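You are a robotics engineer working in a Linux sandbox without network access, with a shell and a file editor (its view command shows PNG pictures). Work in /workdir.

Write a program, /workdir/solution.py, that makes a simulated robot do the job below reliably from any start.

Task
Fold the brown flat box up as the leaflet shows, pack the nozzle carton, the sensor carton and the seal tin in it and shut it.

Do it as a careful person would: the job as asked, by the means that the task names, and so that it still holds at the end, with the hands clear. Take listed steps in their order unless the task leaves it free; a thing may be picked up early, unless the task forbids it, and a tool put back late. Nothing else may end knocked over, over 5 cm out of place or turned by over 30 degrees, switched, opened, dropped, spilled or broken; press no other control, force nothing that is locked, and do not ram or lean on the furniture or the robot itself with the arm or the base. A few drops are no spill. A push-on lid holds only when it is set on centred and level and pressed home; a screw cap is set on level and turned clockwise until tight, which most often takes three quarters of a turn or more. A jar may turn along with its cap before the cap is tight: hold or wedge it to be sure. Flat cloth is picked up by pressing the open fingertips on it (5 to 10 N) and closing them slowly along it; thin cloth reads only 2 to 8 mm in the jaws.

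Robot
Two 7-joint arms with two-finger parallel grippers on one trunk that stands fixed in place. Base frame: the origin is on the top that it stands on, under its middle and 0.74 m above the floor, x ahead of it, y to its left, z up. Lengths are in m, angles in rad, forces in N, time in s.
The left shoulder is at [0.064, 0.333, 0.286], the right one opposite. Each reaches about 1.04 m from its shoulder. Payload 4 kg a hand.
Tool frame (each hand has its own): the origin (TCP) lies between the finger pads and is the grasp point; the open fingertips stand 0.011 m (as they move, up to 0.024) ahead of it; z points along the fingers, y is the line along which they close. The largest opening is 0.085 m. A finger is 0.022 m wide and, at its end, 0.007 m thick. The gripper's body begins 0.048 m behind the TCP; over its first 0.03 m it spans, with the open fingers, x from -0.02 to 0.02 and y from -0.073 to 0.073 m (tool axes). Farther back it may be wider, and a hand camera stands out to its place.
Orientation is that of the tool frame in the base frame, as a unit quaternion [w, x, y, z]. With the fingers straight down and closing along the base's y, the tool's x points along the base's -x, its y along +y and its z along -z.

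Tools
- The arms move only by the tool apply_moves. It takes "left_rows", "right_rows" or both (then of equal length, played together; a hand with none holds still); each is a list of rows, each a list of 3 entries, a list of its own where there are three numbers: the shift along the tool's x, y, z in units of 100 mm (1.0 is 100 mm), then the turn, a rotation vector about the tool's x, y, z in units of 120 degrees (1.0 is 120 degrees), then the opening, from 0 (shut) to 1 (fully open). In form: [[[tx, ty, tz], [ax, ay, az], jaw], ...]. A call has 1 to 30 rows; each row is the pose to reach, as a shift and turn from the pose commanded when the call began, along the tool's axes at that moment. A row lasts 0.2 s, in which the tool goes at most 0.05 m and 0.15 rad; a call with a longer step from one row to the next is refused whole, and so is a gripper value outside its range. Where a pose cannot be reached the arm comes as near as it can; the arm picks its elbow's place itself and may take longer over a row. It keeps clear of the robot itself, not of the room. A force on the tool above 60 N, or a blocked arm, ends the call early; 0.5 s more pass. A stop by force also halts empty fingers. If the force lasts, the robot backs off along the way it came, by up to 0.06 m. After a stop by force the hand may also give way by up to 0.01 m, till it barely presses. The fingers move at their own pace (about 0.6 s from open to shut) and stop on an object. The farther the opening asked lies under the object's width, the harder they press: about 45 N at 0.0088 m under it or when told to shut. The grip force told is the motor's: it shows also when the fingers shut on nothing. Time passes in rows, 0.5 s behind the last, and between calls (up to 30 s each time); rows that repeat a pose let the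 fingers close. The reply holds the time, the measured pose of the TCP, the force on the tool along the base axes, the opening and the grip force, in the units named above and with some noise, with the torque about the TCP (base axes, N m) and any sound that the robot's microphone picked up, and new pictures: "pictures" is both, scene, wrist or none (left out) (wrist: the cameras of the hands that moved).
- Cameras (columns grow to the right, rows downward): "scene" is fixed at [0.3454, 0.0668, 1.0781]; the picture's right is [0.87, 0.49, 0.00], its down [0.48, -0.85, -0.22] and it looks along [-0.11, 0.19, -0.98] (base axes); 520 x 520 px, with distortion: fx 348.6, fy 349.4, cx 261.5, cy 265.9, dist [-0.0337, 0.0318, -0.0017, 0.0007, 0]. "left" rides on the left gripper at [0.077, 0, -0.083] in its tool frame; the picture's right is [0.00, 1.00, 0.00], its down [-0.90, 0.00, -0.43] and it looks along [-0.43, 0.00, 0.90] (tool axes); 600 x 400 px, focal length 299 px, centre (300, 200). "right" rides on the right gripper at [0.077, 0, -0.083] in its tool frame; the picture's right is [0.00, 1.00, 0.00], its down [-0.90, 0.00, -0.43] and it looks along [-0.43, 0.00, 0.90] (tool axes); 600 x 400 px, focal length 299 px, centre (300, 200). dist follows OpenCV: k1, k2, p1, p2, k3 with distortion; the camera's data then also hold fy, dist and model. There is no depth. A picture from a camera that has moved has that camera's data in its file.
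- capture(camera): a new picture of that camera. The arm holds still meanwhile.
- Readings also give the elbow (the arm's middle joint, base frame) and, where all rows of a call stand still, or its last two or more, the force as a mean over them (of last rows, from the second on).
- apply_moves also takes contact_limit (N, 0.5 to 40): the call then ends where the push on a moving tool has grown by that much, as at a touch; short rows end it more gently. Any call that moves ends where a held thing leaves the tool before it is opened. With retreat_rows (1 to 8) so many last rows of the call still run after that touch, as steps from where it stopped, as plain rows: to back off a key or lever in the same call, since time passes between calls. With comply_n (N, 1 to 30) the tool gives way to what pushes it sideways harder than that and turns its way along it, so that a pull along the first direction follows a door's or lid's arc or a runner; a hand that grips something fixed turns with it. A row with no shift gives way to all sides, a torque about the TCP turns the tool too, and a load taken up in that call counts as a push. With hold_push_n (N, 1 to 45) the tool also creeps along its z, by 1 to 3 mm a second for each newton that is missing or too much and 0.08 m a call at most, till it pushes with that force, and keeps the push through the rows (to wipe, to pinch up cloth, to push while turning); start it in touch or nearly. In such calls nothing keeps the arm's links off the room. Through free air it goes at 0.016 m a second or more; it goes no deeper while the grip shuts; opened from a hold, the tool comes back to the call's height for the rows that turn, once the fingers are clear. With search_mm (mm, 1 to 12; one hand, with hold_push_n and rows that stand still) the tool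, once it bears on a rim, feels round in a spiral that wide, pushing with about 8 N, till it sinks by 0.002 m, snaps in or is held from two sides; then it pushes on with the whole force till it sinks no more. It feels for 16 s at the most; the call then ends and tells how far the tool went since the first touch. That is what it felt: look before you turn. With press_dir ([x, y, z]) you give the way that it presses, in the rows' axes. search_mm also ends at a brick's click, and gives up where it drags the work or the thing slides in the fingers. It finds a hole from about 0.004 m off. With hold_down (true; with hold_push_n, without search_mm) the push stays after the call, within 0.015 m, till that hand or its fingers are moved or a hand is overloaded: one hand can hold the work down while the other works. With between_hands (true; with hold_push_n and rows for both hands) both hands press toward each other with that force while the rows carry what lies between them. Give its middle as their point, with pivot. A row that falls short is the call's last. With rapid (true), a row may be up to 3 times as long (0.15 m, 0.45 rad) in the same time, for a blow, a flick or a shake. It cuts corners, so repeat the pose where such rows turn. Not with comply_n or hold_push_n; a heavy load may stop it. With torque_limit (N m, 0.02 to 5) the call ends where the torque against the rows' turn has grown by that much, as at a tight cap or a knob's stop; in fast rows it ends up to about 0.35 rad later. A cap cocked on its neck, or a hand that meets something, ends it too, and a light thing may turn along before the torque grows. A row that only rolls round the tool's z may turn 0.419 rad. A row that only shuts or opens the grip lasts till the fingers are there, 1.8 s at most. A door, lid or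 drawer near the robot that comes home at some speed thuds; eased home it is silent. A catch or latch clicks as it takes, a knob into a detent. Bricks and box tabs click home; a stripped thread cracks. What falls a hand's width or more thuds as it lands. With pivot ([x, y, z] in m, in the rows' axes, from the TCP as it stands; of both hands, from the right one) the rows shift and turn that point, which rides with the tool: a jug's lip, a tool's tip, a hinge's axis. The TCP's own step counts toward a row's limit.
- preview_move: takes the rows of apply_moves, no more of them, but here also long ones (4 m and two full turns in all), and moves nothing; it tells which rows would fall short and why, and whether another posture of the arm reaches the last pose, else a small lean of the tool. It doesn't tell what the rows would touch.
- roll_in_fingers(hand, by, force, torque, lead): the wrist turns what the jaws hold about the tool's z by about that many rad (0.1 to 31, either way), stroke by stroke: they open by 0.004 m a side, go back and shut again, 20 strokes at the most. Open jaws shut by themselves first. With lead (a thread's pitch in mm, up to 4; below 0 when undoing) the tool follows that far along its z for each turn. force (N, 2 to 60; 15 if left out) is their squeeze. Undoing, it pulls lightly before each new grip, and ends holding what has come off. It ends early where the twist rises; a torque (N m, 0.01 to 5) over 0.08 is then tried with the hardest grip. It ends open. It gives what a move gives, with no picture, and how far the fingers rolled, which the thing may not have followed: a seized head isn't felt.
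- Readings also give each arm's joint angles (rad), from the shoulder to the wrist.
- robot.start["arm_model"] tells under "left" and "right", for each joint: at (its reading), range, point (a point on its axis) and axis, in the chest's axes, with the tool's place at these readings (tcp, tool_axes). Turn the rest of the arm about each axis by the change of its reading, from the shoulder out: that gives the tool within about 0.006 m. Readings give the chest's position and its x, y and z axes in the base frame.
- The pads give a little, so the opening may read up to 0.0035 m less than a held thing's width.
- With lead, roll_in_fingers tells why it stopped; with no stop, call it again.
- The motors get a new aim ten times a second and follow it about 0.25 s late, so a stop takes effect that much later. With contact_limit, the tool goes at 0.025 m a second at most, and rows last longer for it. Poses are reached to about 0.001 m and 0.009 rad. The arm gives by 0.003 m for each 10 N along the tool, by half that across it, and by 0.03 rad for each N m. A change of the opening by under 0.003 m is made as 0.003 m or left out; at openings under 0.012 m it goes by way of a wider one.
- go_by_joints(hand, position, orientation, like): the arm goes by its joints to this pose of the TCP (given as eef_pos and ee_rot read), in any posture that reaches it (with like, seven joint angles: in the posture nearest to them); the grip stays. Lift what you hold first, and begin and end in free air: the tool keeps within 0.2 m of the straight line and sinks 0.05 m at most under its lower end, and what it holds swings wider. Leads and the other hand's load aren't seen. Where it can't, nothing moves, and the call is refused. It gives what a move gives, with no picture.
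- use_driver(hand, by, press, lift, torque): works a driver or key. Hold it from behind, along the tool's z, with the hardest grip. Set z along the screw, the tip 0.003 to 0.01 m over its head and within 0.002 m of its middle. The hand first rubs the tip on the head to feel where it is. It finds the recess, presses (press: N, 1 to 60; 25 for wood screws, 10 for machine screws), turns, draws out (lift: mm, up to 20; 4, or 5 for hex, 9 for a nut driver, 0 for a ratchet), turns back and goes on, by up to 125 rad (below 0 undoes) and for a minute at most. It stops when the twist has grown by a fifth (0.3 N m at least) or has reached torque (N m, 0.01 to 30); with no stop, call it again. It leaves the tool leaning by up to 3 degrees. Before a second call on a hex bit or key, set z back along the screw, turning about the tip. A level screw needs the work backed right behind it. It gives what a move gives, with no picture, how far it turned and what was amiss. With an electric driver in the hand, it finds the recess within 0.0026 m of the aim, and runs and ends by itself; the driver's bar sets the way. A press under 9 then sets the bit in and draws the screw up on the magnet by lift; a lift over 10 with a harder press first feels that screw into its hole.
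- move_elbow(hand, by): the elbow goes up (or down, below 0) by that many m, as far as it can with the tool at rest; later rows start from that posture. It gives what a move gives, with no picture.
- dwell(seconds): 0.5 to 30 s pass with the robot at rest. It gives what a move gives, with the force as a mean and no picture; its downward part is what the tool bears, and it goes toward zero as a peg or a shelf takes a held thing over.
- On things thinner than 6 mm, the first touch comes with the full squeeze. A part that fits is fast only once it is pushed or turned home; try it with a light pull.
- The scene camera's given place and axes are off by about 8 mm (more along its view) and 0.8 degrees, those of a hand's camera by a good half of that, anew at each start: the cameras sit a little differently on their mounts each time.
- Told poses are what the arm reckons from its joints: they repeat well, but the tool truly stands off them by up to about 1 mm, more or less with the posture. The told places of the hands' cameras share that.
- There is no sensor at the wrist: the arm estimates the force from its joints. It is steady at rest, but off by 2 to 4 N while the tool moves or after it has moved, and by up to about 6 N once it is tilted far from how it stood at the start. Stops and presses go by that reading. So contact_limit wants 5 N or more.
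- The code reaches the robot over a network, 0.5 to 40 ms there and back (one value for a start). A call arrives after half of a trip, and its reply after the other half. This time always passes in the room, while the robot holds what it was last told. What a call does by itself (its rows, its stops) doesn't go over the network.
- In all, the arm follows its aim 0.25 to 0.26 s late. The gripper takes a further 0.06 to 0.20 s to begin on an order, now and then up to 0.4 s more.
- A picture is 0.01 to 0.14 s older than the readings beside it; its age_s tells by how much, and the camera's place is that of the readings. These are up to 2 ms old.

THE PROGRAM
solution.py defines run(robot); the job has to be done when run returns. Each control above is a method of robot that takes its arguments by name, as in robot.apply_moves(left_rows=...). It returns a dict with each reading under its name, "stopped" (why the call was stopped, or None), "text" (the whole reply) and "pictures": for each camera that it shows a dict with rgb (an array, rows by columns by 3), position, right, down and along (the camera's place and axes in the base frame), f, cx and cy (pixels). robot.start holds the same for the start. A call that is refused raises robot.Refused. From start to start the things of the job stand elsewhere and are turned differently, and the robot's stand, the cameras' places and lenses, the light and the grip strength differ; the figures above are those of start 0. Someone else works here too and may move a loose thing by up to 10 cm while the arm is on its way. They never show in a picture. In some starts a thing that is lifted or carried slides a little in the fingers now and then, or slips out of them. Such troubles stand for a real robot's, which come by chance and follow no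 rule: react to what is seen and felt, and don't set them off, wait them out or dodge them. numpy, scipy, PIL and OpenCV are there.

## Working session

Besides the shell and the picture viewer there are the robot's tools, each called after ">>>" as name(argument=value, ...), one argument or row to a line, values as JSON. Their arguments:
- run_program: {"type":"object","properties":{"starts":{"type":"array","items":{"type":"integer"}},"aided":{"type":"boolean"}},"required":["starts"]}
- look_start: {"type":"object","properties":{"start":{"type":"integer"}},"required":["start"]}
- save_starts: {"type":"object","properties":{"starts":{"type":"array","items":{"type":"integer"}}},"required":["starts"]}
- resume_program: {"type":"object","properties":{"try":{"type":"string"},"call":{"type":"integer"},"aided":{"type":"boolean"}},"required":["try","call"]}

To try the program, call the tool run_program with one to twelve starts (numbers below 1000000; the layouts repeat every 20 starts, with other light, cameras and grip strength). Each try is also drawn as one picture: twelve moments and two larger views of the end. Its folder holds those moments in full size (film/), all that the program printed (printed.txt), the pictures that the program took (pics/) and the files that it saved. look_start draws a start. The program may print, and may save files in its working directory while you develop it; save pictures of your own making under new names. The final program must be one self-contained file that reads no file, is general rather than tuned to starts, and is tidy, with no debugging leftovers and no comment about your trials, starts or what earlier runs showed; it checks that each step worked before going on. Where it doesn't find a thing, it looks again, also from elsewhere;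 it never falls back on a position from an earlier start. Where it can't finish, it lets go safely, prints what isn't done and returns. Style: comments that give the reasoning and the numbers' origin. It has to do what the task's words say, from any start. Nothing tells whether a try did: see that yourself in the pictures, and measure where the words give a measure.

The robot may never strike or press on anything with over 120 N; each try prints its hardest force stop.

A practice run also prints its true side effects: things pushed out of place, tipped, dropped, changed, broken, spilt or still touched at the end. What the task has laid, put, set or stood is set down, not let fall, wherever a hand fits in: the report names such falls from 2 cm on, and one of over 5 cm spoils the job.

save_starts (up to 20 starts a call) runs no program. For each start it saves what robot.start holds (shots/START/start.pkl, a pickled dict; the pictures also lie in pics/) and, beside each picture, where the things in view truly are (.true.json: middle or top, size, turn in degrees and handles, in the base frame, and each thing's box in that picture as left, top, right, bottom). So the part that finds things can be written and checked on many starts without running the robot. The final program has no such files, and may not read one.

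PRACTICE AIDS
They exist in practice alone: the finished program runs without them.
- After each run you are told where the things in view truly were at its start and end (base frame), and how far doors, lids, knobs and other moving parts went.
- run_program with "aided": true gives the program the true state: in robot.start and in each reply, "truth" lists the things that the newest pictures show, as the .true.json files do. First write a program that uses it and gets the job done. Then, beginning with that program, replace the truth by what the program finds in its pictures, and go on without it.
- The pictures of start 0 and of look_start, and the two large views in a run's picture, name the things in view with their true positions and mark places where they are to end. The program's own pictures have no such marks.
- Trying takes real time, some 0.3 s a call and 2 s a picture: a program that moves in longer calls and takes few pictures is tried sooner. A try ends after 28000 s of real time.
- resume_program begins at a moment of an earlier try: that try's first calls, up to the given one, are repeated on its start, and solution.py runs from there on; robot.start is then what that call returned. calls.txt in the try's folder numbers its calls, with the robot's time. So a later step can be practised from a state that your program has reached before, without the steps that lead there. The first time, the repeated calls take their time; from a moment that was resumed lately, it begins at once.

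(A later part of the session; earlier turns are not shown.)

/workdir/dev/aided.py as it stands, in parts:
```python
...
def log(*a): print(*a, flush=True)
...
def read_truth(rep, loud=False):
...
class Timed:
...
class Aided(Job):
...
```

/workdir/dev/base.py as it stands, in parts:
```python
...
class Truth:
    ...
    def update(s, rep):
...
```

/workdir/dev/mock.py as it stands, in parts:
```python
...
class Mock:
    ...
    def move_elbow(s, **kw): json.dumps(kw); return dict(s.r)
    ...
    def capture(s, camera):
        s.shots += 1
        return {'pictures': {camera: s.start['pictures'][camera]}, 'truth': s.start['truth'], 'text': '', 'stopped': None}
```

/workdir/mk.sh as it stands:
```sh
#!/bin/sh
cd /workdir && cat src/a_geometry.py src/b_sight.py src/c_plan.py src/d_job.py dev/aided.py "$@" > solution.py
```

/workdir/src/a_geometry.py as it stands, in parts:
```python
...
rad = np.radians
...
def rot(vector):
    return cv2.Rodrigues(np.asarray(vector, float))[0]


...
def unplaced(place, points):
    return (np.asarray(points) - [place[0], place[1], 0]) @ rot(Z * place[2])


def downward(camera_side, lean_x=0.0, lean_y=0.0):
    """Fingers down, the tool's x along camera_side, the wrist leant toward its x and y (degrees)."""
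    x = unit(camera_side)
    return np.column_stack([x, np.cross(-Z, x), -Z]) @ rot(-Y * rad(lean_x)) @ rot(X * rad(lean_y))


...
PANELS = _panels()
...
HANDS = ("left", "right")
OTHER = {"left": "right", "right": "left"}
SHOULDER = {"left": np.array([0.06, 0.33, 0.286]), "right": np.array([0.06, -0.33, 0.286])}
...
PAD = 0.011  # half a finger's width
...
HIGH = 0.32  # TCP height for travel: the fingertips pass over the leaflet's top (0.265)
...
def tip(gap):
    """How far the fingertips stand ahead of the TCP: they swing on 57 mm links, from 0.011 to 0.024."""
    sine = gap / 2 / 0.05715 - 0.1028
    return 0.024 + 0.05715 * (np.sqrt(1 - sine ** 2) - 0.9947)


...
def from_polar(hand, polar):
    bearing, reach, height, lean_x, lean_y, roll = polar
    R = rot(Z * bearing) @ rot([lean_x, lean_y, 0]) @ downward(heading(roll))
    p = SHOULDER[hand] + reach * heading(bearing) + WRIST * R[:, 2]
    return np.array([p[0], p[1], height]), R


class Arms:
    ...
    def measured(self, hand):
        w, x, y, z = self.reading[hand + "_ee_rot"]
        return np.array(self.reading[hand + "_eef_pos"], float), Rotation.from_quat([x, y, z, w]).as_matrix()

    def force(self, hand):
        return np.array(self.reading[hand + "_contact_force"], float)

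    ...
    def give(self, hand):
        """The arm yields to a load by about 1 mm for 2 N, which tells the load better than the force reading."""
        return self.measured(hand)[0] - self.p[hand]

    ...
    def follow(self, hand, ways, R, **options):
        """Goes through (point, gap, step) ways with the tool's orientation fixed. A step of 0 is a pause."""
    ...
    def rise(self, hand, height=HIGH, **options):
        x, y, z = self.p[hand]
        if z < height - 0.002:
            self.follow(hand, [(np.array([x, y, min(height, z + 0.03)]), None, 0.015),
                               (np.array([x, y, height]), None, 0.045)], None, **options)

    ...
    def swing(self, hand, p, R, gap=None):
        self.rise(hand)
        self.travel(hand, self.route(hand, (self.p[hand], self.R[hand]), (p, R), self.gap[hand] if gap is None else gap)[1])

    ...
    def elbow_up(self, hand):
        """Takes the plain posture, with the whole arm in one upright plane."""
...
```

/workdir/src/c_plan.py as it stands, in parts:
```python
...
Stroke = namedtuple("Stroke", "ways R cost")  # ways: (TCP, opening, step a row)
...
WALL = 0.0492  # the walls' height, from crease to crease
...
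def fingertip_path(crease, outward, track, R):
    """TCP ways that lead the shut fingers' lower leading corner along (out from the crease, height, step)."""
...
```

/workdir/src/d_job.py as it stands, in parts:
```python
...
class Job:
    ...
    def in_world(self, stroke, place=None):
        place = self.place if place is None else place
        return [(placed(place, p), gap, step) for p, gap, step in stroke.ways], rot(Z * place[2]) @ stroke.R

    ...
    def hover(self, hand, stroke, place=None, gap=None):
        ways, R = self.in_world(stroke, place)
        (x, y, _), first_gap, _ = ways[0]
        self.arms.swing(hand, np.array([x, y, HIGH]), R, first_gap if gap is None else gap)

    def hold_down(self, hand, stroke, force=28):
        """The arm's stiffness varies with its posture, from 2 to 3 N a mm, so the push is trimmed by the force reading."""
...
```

```bash
cd /workdir
cat > dev/setup.py <<'E'
def quick(robot, bench, leaflet, fresh=True):
    job = Aided(Timed(robot)); arms = job.arms
    job.room.bench, job.room.leaflet = bench, leaflet
    if fresh:
        for hand in HANDS: arms.rise(hand)
        for hand in sorted(HANDS, key=lambda h: -abs(arms.p[h][1])):
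            arms.swing(hand, *from_polar(hand, [rad(25) * np.sign(SHOULDER[hand][1]), 0.33, HIGH, 0, 0, 0])); arms.elbow_up(hand)
    peek(job, 'scene', 'left', 'right')
    return job
def peek(job, *cams):
    for c in cams:
        place, angles, items, _ = read_truth(job.robot.capture(camera=c))
        if place is not None: job.place = place
        job.true.update(angles); job.angles.update(angles); job.angles['base'] = 0
        job.room.items.update({k: v for k, v in items.items() if k not in job.packed})
E
cat > dev/t21.py <<'E'
def run(robot):
    job = quick(robot, (-.27, .41, -.41, .81), (-.015, .26, 3.2)); arms = job.arms
    name = 'side-'; P = PANELS[name]
    plan = job.plan(name, job.place, []); hand = plan.hand
    job.hold_down(OTHER[hand], plan.hold); job.hover(hand, plan.stroke)
    spot = plan.stroke.ways[0][0][1] * 0.5
    trials = [(9, 1.7, 1.5, 0), (9, 3.5, 1.5, 0), (9, 7, 1.5, 0), (13, 1.7, 1.5, 0), (13, 3.5, 1.5, 0), (13, 7, 1.5, 0), (9, 3.5, 4, 0), (13, 3.5, 4, 0),
              (9, 3.5, 1.5, -5), (9, 3.5, 4, -5), (13, 3.5, 4, -5), (9, 3.5, 4, -12), (6, 3.5, 4, -5), (9, 1.7, 1.5, 0)]
    for bite, step, deep, lean in trials:
        peek(job, 'scene')
        R = downward(P.outward, lean)
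        def go(track):
            ways = fingertip_path(P.crease + Y * spot, P.outward, track, R)
            ways = [(p - Z * (R[2, 0] * PAD * 0), g, s) for p, g, s in ways]
            arms.follow(hand, *job.in_world(Stroke(ways, R, 0)))
        out = rot(Z * job.place[2]) @ P.outward
        def corner(): m, Rm = arms.measured(hand); return unplaced(job.place, m + Rm[:, 2] * tip(0) - Rm[:, 0] * PAD) * 1000
        b = bite / 1000
        go([(WALL + 0.008, 0.02, 0.04), (WALL + 0.008, 0.006, 0.016), (WALL + 0.008, -deep / 1000, 0.004)]); f0 = arms.force(hand)
        go([(WALL - b, -deep / 1000, 0.0035)]); c0 = corner(); n0 = (arms.force(hand) - f0) @ out
        go([((WALL - b) * np.cos(a), (WALL - b / 2) * np.sin(a) - 0.001, step / 1000) for a in rad([11, 22])])
        c = corner(); n1 = (arms.force(hand) - f0) @ out; give = arms.give(hand) @ out
        peek(job, hand); a = job.true[name]
        log('bite %d step %.1f deep %.1f lean %d: z0 %.1f N %.0f>%.0f give %.1f angle %.1f over %.1f' % (bite, step, deep, lean, c0[2], n0, n1, give * 1000, a, c[2] - 49.2 * np.sin(rad(a))))
        go([(WALL + 0.008, 0.015, 0.01), (WALL + 0.008, 0.035, 0.02), (WALL - 0.012, 0.035, 0.02), (WALL - 0.012, 0.0, 0.01), (WALL - 0.012, 0.02, 0.02)])
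    log(job.place)
E
./mk.sh dev/setup.py dev/t21.py
```

```text
(no output)
```

>>> run_program(
  starts=[15],
  aided=true,
)

```text
start 15: the program ran to its end; ended at 148 s after 104 calls; force stops 0; side effects: kit box is still touched; picture: runs/056_start15/film.png
truly, at the start (base frame, m): brown flat box middle [0.229, 0.128, 0.002], turned 8.0 degrees; nozzle carton middle [0.269, -0.164, 0.01], turned 43.0 degrees; brown flat box inside top [0.229, 0.13, 0.003], turned 8.0 degrees; sensor carton middle [0.024, 0.596, 0.01], turned 103.0 degrees; seal tin middle [0.124, -0.073, 0.01], turned 8.0 degrees; brown flat box right lid wing middle [0.299, 0.351, 0.002], turned to 0.0 degrees (shut 90.0, open 0.0); brown flat box right front ear middle [0.354, 0.038, 0.002], turned to -0.0 degrees (shut 90.0, open 0.0); brown flat box lid flap middle [0.186, 0.429, 0.002], turned to 0.0 degrees (shut 90.0, open 0.0); brown flat box wall top middle [0.248, -0.005, 0.002], turned to -0.0 degrees (shut 90.0, open 0.0); brown flat box right back ear middle [0.324, 0.249, 0.002], turned to 0.0 degrees (shut 90.0, open 0.0); brown flat box inner wall middle [0.252, -0.032, 0.002], turned to 0.0 degrees (shut 90.0, open 0.0); brown flat box front wall middle [0.244, 0.023, 0.002], turned to -0.0 degrees (shut 90.0, open 0.0); brown flat box right side middle [0.339, 0.144, 0.002], turned to 0.0 degrees (shut 90.0, open 0.0); brown flat box lid middle [0.199, 0.333, 0.002], turned to 0.0 degrees (shut 90.0, open 0.0); brown flat box back wall middle [0.214, 0.233, 0.002], turned to -0.0 degrees (shut 90.0, open 0.0); brown flat box left front ear middle [0.134, 0.006, 0.002], turned to -0.0 degrees (shut 90.0, open 0.0)
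truly, at the end (base frame, m): brown flat box middle [0.238, 0.125, 0.002], turned 10.0 degrees; nozzle carton middle [0.269, -0.164, 0.01], turned 43.0 degrees; brown flat box inside top [0.238, 0.127, 0.003], turned 10.0 degrees; sensor carton middle [0.024, 0.596, 0.01], turned 103.0 degrees; brown flat box left side middle [0.129, 0.106, 0.004], turned to 5.9 degrees (shut 90.0, open 0.0); brown flat box back wall middle [0.219, 0.23, 0.002], turned to 0.2 degrees (shut 90.0, open 0.0); brown flat box left back ear middle [0.11, 0.21, 0.004], turned to 0.2 degrees (shut 90.0, open 0.0); brown flat box right side middle [0.347, 0.145, 0.002], turned to 0.1 degrees (shut 90.0, open 0.0); brown flat box right back ear middle [0.328, 0.249, 0.002], turned to 0.1 degrees (shut 90.0, open 0.0); brown flat box left front ear middle [0.148, 0.0, 0.004], turned to 0.1 degrees (shut 90.0, open 0.0); brown flat box front wall middle [0.257, 0.021, 0.002], turned to 0.0 degrees (shut 90.0, open 0.0); brown flat box right front ear middle [0.366, 0.04, 0.002], turned to -0.0 degrees (shut 90.0, open 0.0); brown flat box wall top middle [0.262, -0.007, 0.002], turned to -0.0 degrees (shut 90.0, open 0.0); brown flat box lid middle [0.201, 0.329, 0.002], turned to -0.2 degrees (shut 90.0, open 0.0); brown flat box left lid wing middle [0.101, 0.315, 0.002], turned to -0.0 degrees (shut 90.0, open 0.0); brown flat box right lid wing middle [0.3, 0.351, 0.002], turned to 0.0 degrees (shut 90.0, open 0.0)
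truly, parts that move: brown flat box right lid wing turns from 90 (shut) to 0 (open) degrees: 0 at the start, 0 to 0 on the way, 0 at the end; brown flat box right front ear turns from 90 (shut) to 0 (open) degrees: -0 at the start, -0 to -0 on the way, -0 at the end; brown flat box lid flap turns from 90 (shut) to 0 (open) degrees: 0 at the start, 0 to 0 on the way, 0 at the end; brown flat box wall top turns from 90 (shut) to 0 (open) degrees: -0 at the start, -0 to -0 on the way, -0 at the end; brown flat box right back ear turns from 90 (shut) to 0 (open) degrees: 0 at the start, 0 to 0.1 on the way, 0.1 at the end; brown flat box inner wall turns from 90 (shut) to 0 (open) degrees: 0 at the start, 0 to 0 on the way, -0 at the end; brown flat box front wall turns from 90 (shut) to 0 (open) degrees: -0 at the start, -0 to -0 on the way, 0 at the end; brown flat box right side turns from 90 (shut) to 0 (open) degrees: 0 at the start, 0 to 0.1 on the way, 0.1 at the end
bite 9 step 1.7 deep 1.5 lean 0: z0 -0.1 N 12>9 give 7.3 angle 14.7 over 0.3
bite 9 step 3.5 deep 1.5 lean 0: z0 0.1 N 14>13 give 8.4 angle 15.4 over -0.0
bite 9 step 7.0 deep 1.5 lean 0: z0 -0.1 N 13>13 give 9.1 angle 15.5 over -0.1
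bite 13 step 1.7 deep 1.5 lean 0: z0 -0.2 N 18>15 give 11.1 angle 15.6 over -0.1
bite 13 step 3.5 deep 1.5 lean 0: z0 0.1 N 19>16 give 11.7 angle 16.3 over -0.5
bite 13 step 7.0 deep 1.5 lean 0: z0 -0.1 N 20>16 give 11.5 angle 16.4 over -0.9
bite 9 step 3.5 deep 4.0 lean 0: z0 0.1 N 12>11 give 9.3 angle 17.9 over -1.5
bite 13 step 3.5 deep 4.0 lean 0: z0 0.2 N 20>16 give 11.8 angle 18.0 over -1.8
bite 9 step 3.5 deep 1.5 lean -5: z0 -0.0 N 13>12 give 9.2 angle 19.3 over -2.6
bite 9 step 3.5 deep 4.0 lean -5: z0 -0.2 N 14>13 give 9.0 angle 20.9 over -3.1
bite 13 step 3.5 deep 4.0 lean -5: z0 -0.0 N 18>14 give 11.4 angle 20.9 over -3.5
bite 9 step 3.5 deep 4.0 lean -12: z0 -0.0 N 13>11 give 9.1 angle 22.0 over -4.2
bite 6 step 3.5 deep 4.0 lean -5: z0 -0.2 N 8>6 give 5.6 angle 23.4 over -4.7
bite 9 step 1.7 deep 1.5 lean 0: z0 -0.1 N 14>12 give 8.1 angle 22.7 over -4.8
[0.2381 0.1256 0.179 ]
```

```bash
cd /workdir; ls; wc -l src/* dev/*.py; cat mk.sh; cat src/a_geometry.py
```

```text
dev
mk.sh
pics
runs
shots
solution.py
src
src_old1
start0
   402 src/a_geometry.py
   295 src/b_sight.py
   612 src/c_plan.py
   440 src/d_job.py
   140 dev/aided.py
   153 dev/base.py
    37 dev/kin0.py
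     5 dev/layouts.py
     4 dev/lib.py
    36 dev/lidlib.py
    14 dev/maps.py
    34 dev/mock.py
     1 dev/opt.py
    27 dev/ortho.py
    15 dev/setup.py
     9 dev/sheet.py
    11 dev/shotsheet.py
    33 dev/survey1.py
    15 dev/t1.py
    21 dev/t10.py
    10 dev/t11.py
     7 dev/t12.py
     8 dev/t13.py
     8 dev/t14.py
     3 dev/t15.py
    11 dev/t16.py
    19 dev/t17.py
    35 dev/t18.py
    22 dev/t19.py
    19 dev/t2.py
    41 dev/t20.py
    26 dev/t21.py
    18 dev/t3.py
    20 dev/t4.py
    51 dev/t5.py
    34 dev/t6.py
    34 dev/t7.py
    23 dev/t8.py
    12 dev/t9.py
    17 dev/titems.py
    55 dev/tplan.py
    20 dev/tr.py
    20 dev/tsurvey.py
  2817 total
#!/bin/sh
cd /workdir && cat src/a_geometry.py src/b_sight.py src/c_plan.py src/d_job.py dev/aided.py "$@" > solution.py
import re
from collections import Counter, namedtuple
from functools import lru_cache
from itertools import combinations, product

import cv2
import numpy as np
from scipy.optimize import least_squares, minimize
from scipy.sparse import coo_matrix
from scipy.sparse.csgraph import dijkstra
from scipy.spatial import cKDTree
from scipy.spatial.transform import Rotation

rad = np.radians
X, Y, Z = np.eye(3)


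class Snag(Exception):
    """A step did not go as planned; the hands back off and it is tried again."""


class GiveUp(Exception):
    """The job cannot be finished."""


def unit(v):
    v = np.asarray(v, float)
    return v / np.maximum(np.linalg.norm(v, axis=-1, keepdims=True), 1e-12)


def rot(vector):
    return cv2.Rodrigues(np.asarray(vector, float))[0]


def rot_vector(R):
    return Rotation.from_matrix(R).as_rotvec()


def wrap(angle):
    return (angle + np.pi) % (2 * np.pi) - np.pi


def heading(angle):
    return np.array([np.cos(angle), np.sin(angle), 0.0])


def placed(place, points):
    """Points given in the frame of a thing that lies at place = (x, y, yaw)."""
    return np.asarray(points) @ rot(Z * place[2]).T + [place[0], place[1], 0]


def unplaced(place, points):
    return (np.asarray(points) - [place[0], place[1], 0]) @ rot(Z * place[2])


def downward(camera_side, lean_x=0.0, lean_y=0.0):
    """Fingers down, the tool's x along camera_side, the wrist leant toward its x and y (degrees)."""
    x = unit(camera_side)
    return np.column_stack([x, np.cross(-Z, x), -Z]) @ rot(-Y * rad(lean_x)) @ rot(X * rad(lean_y))


# ---------------------------------------------------------------------------------------------
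# The blank. Its frame has the origin under the middle of the base, +y toward the lid. The
# outline and the creases are measured from straight-down pictures of the flat blank.
# ---------------------------------------------------------------------------------------------

CARD = 0.003  # thickness; the creases turn about its middle
Panel = namedtuple("Panel", "parent crease outward outline")


def _panels():
    def mirrored(half):
        return half + [(-x, y) for x, y in half[::-1]]

    def panel(parent, crease, outward, outline, side=1):
        flip = np.array([side, 1, 1])
        points = np.array([(x, y, 0) for x, y in outline[::side]]) / 1000 * flip + Z * CARD / 2
        return Panel(parent, np.array([*crease, 0]) / 1000 * flip + Z * CARD / 2, outward * flip, points)

    # In mm, each outline counter-clockwise.
    panels = {
        "base": panel(None, (0, 0), Y, mirrored([(86.5, -81.5), (86.5, 81.5)])),
        "front": panel("base", (0, -81.5), -Y, mirrored([(87.7, -130.7), (87.7, -81.5)])),
        "top": panel("front", (0, -130.7), -Y, mirrored([(84, -137.3), (84, -130.7)])),
        "inner": panel("top", (0, -137.3), -Y, mirrored(
            [(30.5, -184.4), (31, -187.6), (63.5, -187.6), (64, -184.4), (80.6, -184.4), (83.6, -137.3)])),
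        "back": panel("base", (0, 81.5), Y, mirrored([(86.5, 81.5), (86.5, 130.7)])),
        "lid": panel("back", (0, 130.7), Y, mirrored([(83, 130.7), (83, 283.7)])),
        "flap": panel("lid", (0, 283.7), Y, mirrored([(77.5, 283.7), (66, 325.6)])),
    }
    for side, tag in ((1, "+"), (-1, "-")):
        panels["side" + tag] = panel(
            "base", (86.5, 0), X, [(86.5, -78), (135.7, -78), (135.7, 78), (86.5, 78)], side)
        panels["front ear" + tag] = panel(
            "side" + tag, (112, -78), -Y, [(89.5, -138.3), (123.5, -138.3), (134, -118), (134, -78), (89.5, -78)], side)
        panels["back ear" + tag] = panel(
            "side" + tag, (112, 78), Y, [(89.5, 78), (134, 78), (134, 115.3), (123.8, 135.3), (89.5, 135.3)], side)
        panels["wing" + tag] = panel(
            "lid", (82, 207), X,
            [(82, 137), (95.3, 141.6), (111, 158.6), (123.3, 183.3), (123.3, 262.7), (82, 277.6)], side)
    return panels


PANELS = _panels()
SIGN = {"+": 1, "-": -1}


def panel_frames(angles):
    """For each panel the turn and shift that take it from the flat blank to the given folds (degrees)."""
    frames = {}
    for name, panel in PANELS.items():
        if panel.parent is None:
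            frames[name] = np.eye(3), np.zeros(3)
            continue
        R, t = frames[panel.parent]
        fold = rot(np.cross(panel.outward, Z) * rad(angles.get(name, 0)))
        frames[name] = R @ fold, R @ (panel.crease - fold @ panel.crease) + t
    return frames


def along_outline(outline, spacing):
    """Evenly spread points on a closed outline, and the direction of the outline at each."""
    points, directions = [], []
    for a, b in zip(outline, np.roll(outline, -1, axis=0)):
        count = max(1, round(np.linalg.norm(b - a) / spacing))
        points += [a + (b - a) * (i + 0.5) / count for i in range(count)]
        directions += [unit(b - a)] * count
    return np.array(points), np.array(directions)


RIMS = {name: np.vstack([along_outline(panel.outline, 0.012)[0], panel.outline]) for name, panel in PANELS.items()}


def card_points(angles, without=()):
    """Points on the rims of all panels, in the box's frame."""
    return np.vstack([RIMS[name] @ R.T + t for name, (R, t) in panel_frames(angles).items() if name not in without])


def raised(points):
    return points[points[:, 2] > 0.008]


ITEM_HEIGHT = 0.02
ITEMS = {"nozzle carton": (0.075, 0.044), "sensor carton": (0.085, 0.034), "seal tin": (0.051, 0.051)}


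# ---------------------------------------------------------------------------------------------
# The robot
# ---------------------------------------------------------------------------------------------

HANDS = ("left", "right")
OTHER = {"left": "right", "right": "left"}
SHOULDER = {"left": np.array([0.06, 0.33, 0.286]), "right": np.array([0.06, -0.33, 0.286])}
WRIST = 0.3095  # from the arm model: the wrist's axes cross this far behind the TCP
OPEN = 0.085
PAD = 0.011  # half a finger's width
FINGER = 0.007  # its thickness at the end
HIGH = 0.32  # TCP height for travel: the fingertips pass over the leaflet's top (0.265)
SETTLING = 5  # s; a bent crease takes its set with a time constant of about 3 s


def tip(gap):
    """How far the fingertips stand ahead of the TCP: they swing on 57 mm links, from 0.011 to 0.024."""
    sine = gap / 2 / 0.05715 - 0.1028
    return 0.024 + 0.05715 * (np.sqrt(1 - sine ** 2) - 0.9947)


@lru_cache(None)
def tool_balls(gap):
    """The hand, its camera and the arm up to the wrist as balls (x, y, z, radius) in the tool frame."""
    half, end = gap / 2, tip(gap)
    balls = [(0, 0, -0.075, 0.040), (0, 0, -0.115, 0.043), (0.077, 0, -0.088, 0.031), (0.05, 0, -0.118, 0.028)]
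    balls += [(0, 0, -back, 0.049) for back in (0.165, 0.215, 0.265, WRIST)]
    for s in (-1, 1):
        balls += [(0, s * (half + 0.002), end - 0.010, 0.011), (0, s * (half + 0.005), end - 0.030, 0.013),
                  (0, s * (half + 0.014), end - 0.053, 0.018), (0, s * (0.043 + 0.12 * gap), -0.062, 0.022),
                  (0.058, s * 0.02, -0.155, 0.033)]
    return np.array(balls)


def hand_balls(p, R, gap):
    balls = tool_balls(gap)
    return np.column_stack([p + balls[:, :3] @ R.T, balls[:, 3]])


def high_elbow(hand, wrist):
    """Where the elbow is when it is right up. The arm's links are 0.421 and 0.314 long."""
    way, span = unit(wrist - SHOULDER[hand]), np.linalg.norm(wrist - SHOULDER[hand])
    along = (0.421 ** 2 - 0.314 ** 2 + span ** 2) / (2 * span)
    return SHOULDER[hand] + along * way + np.sqrt(max(0.421 ** 2 - along ** 2, 0)) * unit(Z - way * way[2])


def arm_balls(hand, p, R, gap, elbow=None):
    """The whole arm as balls in the base frame."""
    wrist = p - WRIST * R[:, 2]
    elbow = high_elbow(hand, wrist) if elbow is None else elbow
    links = np.vstack([np.linspace(wrist, elbow, 6)[1:], np.linspace(elbow, SHOULDER[hand], 7)[1:]])
    return np.vstack([hand_balls(p, R, gap), np.column_stack([links, np.full(11, 0.05)])])


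def ball_gap(a, b):
    return (np.linalg.norm(a[:, None, :3] - b[:, :3], axis=-1) - a[:, 3:] - b[:, 3]).min()


def to_polar(hand, p, R):
    """A pose as the arm sees it: bearing and reach of the wrist, height, lean, and roll from the bearing."""
    wrist = p - WRIST * R[:, 2] - SHOULDER[hand]
    outer = np.sign(SHOULDER[hand][1]) * 0.9  # the way behind the shoulder leads round its outer side
    bearing = outer + wrap(np.arctan2(wrist[1], wrist[0]) - outer)
    local = rot(-Z * bearing) @ R
    lean = unit(np.cross(-Z, local[:, 2])) * np.arccos(np.clip(-local[2, 2], -1, 1))
    x = rot(-lean) @ local[:, 0]
    return np.array([bearing, np.hypot(wrist[0], wrist[1]), p[2], lean[0], lean[1], np.arctan2(x[1], x[0])])


def from_polar(hand, polar):
    bearing, reach, height, lean_x, lean_y, roll = polar
    R = rot(Z * bearing) @ rot([lean_x, lean_y, 0]) @ downward(heading(roll))
    p = SHOULDER[hand] + reach * heading(bearing) + WRIST * R[:, 2]
    return np.array([p[0], p[1], height]), R


class Arms:
    """Moves the hands through poses in the base frame, keeping track of what each was last told."""
    ROWS = 30  # the most that a call takes

    def __init__(self, robot, room):
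        self.robot, self.room = robot, room
        self.reading = robot.start
        self.p, self.R, self.gap = {}, {}, {}
        self.clicks = 0
        for hand in HANDS:
            self.p[hand], self.R[hand] = self.measured(hand)
            self.gap[hand] = min(OPEN, self.opening(hand))

    def measured(self, hand):
        w, x, y, z = self.reading[hand + "_ee_rot"]
        return np.array(self.reading[hand + "_eef_pos"], float), Rotation.from_quat([x, y, z, w]).as_matrix()

    def force(self, hand):
        return np.array(self.reading[hand + "_contact_force"], float)

    def opening(self, hand):
        return self.reading[hand + "_finger_gap"]

    def give(self, hand):
        """The arm yields to a load by about 1 mm for 2 N, which tells the load better than the force reading."""
        return self.measured(hand)[0] - self.p[hand]

    def balls(self, hand):
        return arm_balls(hand, self.p[hand], self.R[hand], self.gap[hand], self.reading[hand + "_elbow"])

    def rows(self, hand, poses):
        p0, R0 = self.p[hand], self.R[hand]
        return [[(R0.T @ (p - p0) / 0.1).tolist(), (rot_vector(R0.T @ R) / rad(120)).tolist(), float(gap / OPEN)]
                for p, R, gap in poses]

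    def play(self, hand, poses, carrying=False, **options):
        """Goes through (p, R, gap) poses, one a row. Returns False if a contact limit ended the move."""
        while poses:
            batch, poses = poses[:self.ROWS], poses[self.ROWS:]
            try:
                self.reading = self.robot.apply_moves(**{hand + "_rows": self.rows(hand, batch)}, **options)
            except self.robot.Refused as refusal:
                raise Snag(f"a move was refused: {refusal}") from None
            self.p[hand], self.R[hand], self.gap[hand] = batch[-1]
            text, stopped = self.reading["text"], self.reading["stopped"]
            self.clicks += " ".join(re.findall(r"heard: (.*)", text)).count("click")
            if not stopped and "out of reach" not in text:
                continue
            self.p[hand], self.R[hand] = self.measured(hand)
            row = re.search(r"row (\d+)", stopped or text)
            done = min(int(row.group(1)), len(batch)) if row else len(batch)
            self.gap[hand] = batch[done - 1][2]
            if stopped and "left the tool" in stopped and not carrying:
                # Card that was only pressed on counts as held; leaving it is meant.
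                rest = batch[done - 1:] + poses
                poses = self.line(hand, *rest[0], step=0.02) + rest[1:]
            elif stopped and "contact_limit" in options and "passed its limit" not in stopped and "left the tool" not in stopped:
                return False
            else:
                raise Snag(stopped or f"the {hand} hand did not reach its pose")
        return True

    def line(self, hand, p, R=None, gap=None, step=0.04, start=None):
        """Poses on a straight line, within the 0.05 m and 0.15 rad that a row may go."""
        p0, R0, gap0 = start or (self.p[hand], self.R[hand], self.gap[hand])
        turn = rot_vector(R0.T @ (R0 if R is None else R))
        count = max(1, int(np.ceil(max(np.linalg.norm(p - p0) / step, np.linalg.norm(turn) / min(0.13, 5 * step)))))
        return [(p0 + (p - p0) * f, R0 @ rot(turn * f), gap0 if gap is None else gap)
                for f in np.arange(1, count + 1) / count]

    def go(self, hand, p, R=None, gap=None, step=0.04, **options):
        return self.play(hand, self.line(hand, np.asarray(p, float), R, gap, step), **options)

    def follow(self, hand, ways, R, **options):
        """Goes through (point, gap, step) ways with the tool's orientation fixed. A step of 0 is a pause."""
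        poses = []
        for p, gap, step in ways:
            poses += self.line(hand, p, R, gap, step or 0.04, poses[-1] if poses else None)
            if not step:
                if not self.play(hand, poses, **options):
                    return False
                poses = []
                self.insist(hand)
        return self.play(hand, poses, **options)

    def insist(self, hand):
        """Makes up for the arm's give, so that the hand truly is where it was sent, and lets the crease settle."""
        aim = self.p[hand]
        for _ in range(3):
            short = aim - self.measured(hand)[0]
            if np.linalg.norm(short) < 0.002 or np.linalg.norm(self.force(hand)) > 35:
                break
            self.go(hand, self.p[hand] + short, step=0.003)
        self.reading = self.robot.dwell(seconds=SETTLING)

    def grip(self, hand, gap):
        self.play(hand, [(self.p[hand], self.R[hand], gap)])

    def rise(self, hand, height=HIGH, **options):
        x, y, z = self.p[hand]
        if z < height - 0.002:
            self.follow(hand, [(np.array([x, y, min(height, z + 0.03)]), None, 0.015),
                               (np.array([x, y, height]), None, 0.045)], None, **options)

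    def route(self, hand, start, end, gap):
        """The least room on the best way from one pose to another, and its rows.

        It leads round the arm's own base, never rolling the camera past the shoulder, where the last
        joint ends. The robot does not keep its hands off each other or off the room, so bearing,
        reach and the hand's own turn are each timed early, evenly or late, whichever passes best."""
        a, b = to_polar(hand, *start), to_polar(hand, *end)
        other = self.balls(OTHER[hand])

        def poses(timing, count):
            f = np.arange(count + 1)[:, None] / count
            shares = np.hstack([f, np.minimum(2 * f, 1), np.maximum(2 * f - 1, 0)])
            polar = a + (b - a) * shares[:, [timing[0] % 3, timing[1], 0, *[timing[2]] * 3]]
            if timing[0] == 3:  # the wrist takes the chord, as far as the shoulder lets it
                x, y, _ = ((1 - f) * a[1] * heading(a[0]) + f * b[1] * heading(b[0])).T
                polar[:, 0], polar[:, 1] = np.arctan2(y, x), np.maximum(np.hypot(x, y), min(a[1], b[1], 0.26))
            return [from_polar(hand, row) for row in polar]

        best = -1, None, None
        chords = [(3, 0, turn) for turn in range(3)] if abs(a[0] - b[0]) < 2.8 else []
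        for timing in chords + list(product(range(3), repeat=3)):
            path = poses(timing, 16)
            balls = np.vstack([arm_balls(hand, *pose, gap) for pose in path[1:-1]])
            near = np.vstack([hand_balls(*pose, gap) for pose in path[1:-1]])
            room = min(ball_gap(balls, other) - 0.01, (self.room.hand_distance(near[:, :3]) - near[:, 3]).min())
            if room > best[0] + 0.002:
                best = room, timing, path
            if room > 0.025:
                break
        room, timing, path = best
        longest = max(max(np.linalg.norm(p1 - p0) / 0.045, np.linalg.norm(rot_vector(R0.T @ R1)) / 0.135)
                      for (p0, R0), (p1, R1) in zip(path, path[1:]))
        return room, [(*pose, gap) for pose in poses(timing, max(1, int(np.ceil(longest * 16))))[1:]]

    def swing(self, hand, p, R, gap=None):
        self.rise(hand)
        self.travel(hand, self.route(hand, (self.p[hand], self.R[hand]), (p, R), self.gap[hand] if gap is None else gap)[1])

    def travel(self, hand, poses, **options):
        """The arm answers a roll of the hand by swinging its elbow out of line, so that is raised again on the way."""
        while poses:
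            rolls = np.array([to_polar(hand, p, R)[5] for p, R, _ in poses]) - to_polar(hand, self.p[hand], self.R[hand])[5]
            count = max(1, np.sum(np.maximum.accumulate(np.abs(rolls)) < 0.8))
            self.play(hand, poses[:count], **options)
            poses = poses[count:]
            self.raise_elbow(hand)

    def raise_elbow(self, hand):
        astray = high_elbow(hand, self.p[hand] - WRIST * self.R[hand][:, 2]) - self.reading[hand + "_elbow"]
        if np.linalg.norm(astray) > 0.04:
            try:
                self.reading = self.robot.move_elbow(hand=hand, by=float(astray[2] + 0.02))
            except self.robot.Refused as refusal:
                print(f"The {hand} elbow stays where it is: {refusal}")

    def make_way(self, hand, points):
        """Takes this hand up and out to its own side, the farther, the nearer the other comes with these points."""
        side = np.sign(SHOULDER[hand][1])
        bearing = np.interp((side * np.asarray(points)[..., 1]).max(), [-0.2, 0.05, 0.25], rad([-25, 10, 55]))
        now = to_polar(hand, self.p[hand], self.R[hand])
        self.rise(hand)
        if side * now[0] < bearing - 0.05:
            self.swing(hand, *from_polar(hand, [side * bearing, 0.31, HIGH, 0, 0, np.clip(now[5], -2.2, 2.2)]))

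    def elbow_up(self, hand):
        """Takes the plain posture, with the whole arm in one upright plane."""
        polar = to_polar(hand, self.p[hand], self.R[hand])
        side = np.sign(SHOULDER[hand][1])
        x, y, z, w = Rotation.from_matrix(self.R[hand]).as_quat()
        like = [-side * polar[0], 0.1, 0, 1.7, 0, 1.3, -side * polar[5]]
        try:
            self.reading = self.robot.go_by_joints(hand=hand, position=self.p[hand].tolist(),
                                                   orientation=[float(v) for v in (w, x, y, z)],
                                                   like=[float(v) for v in like])
        except self.robot.Refused as refusal:
            print(f"The {hand} arm keeps its posture: {refusal}")
```

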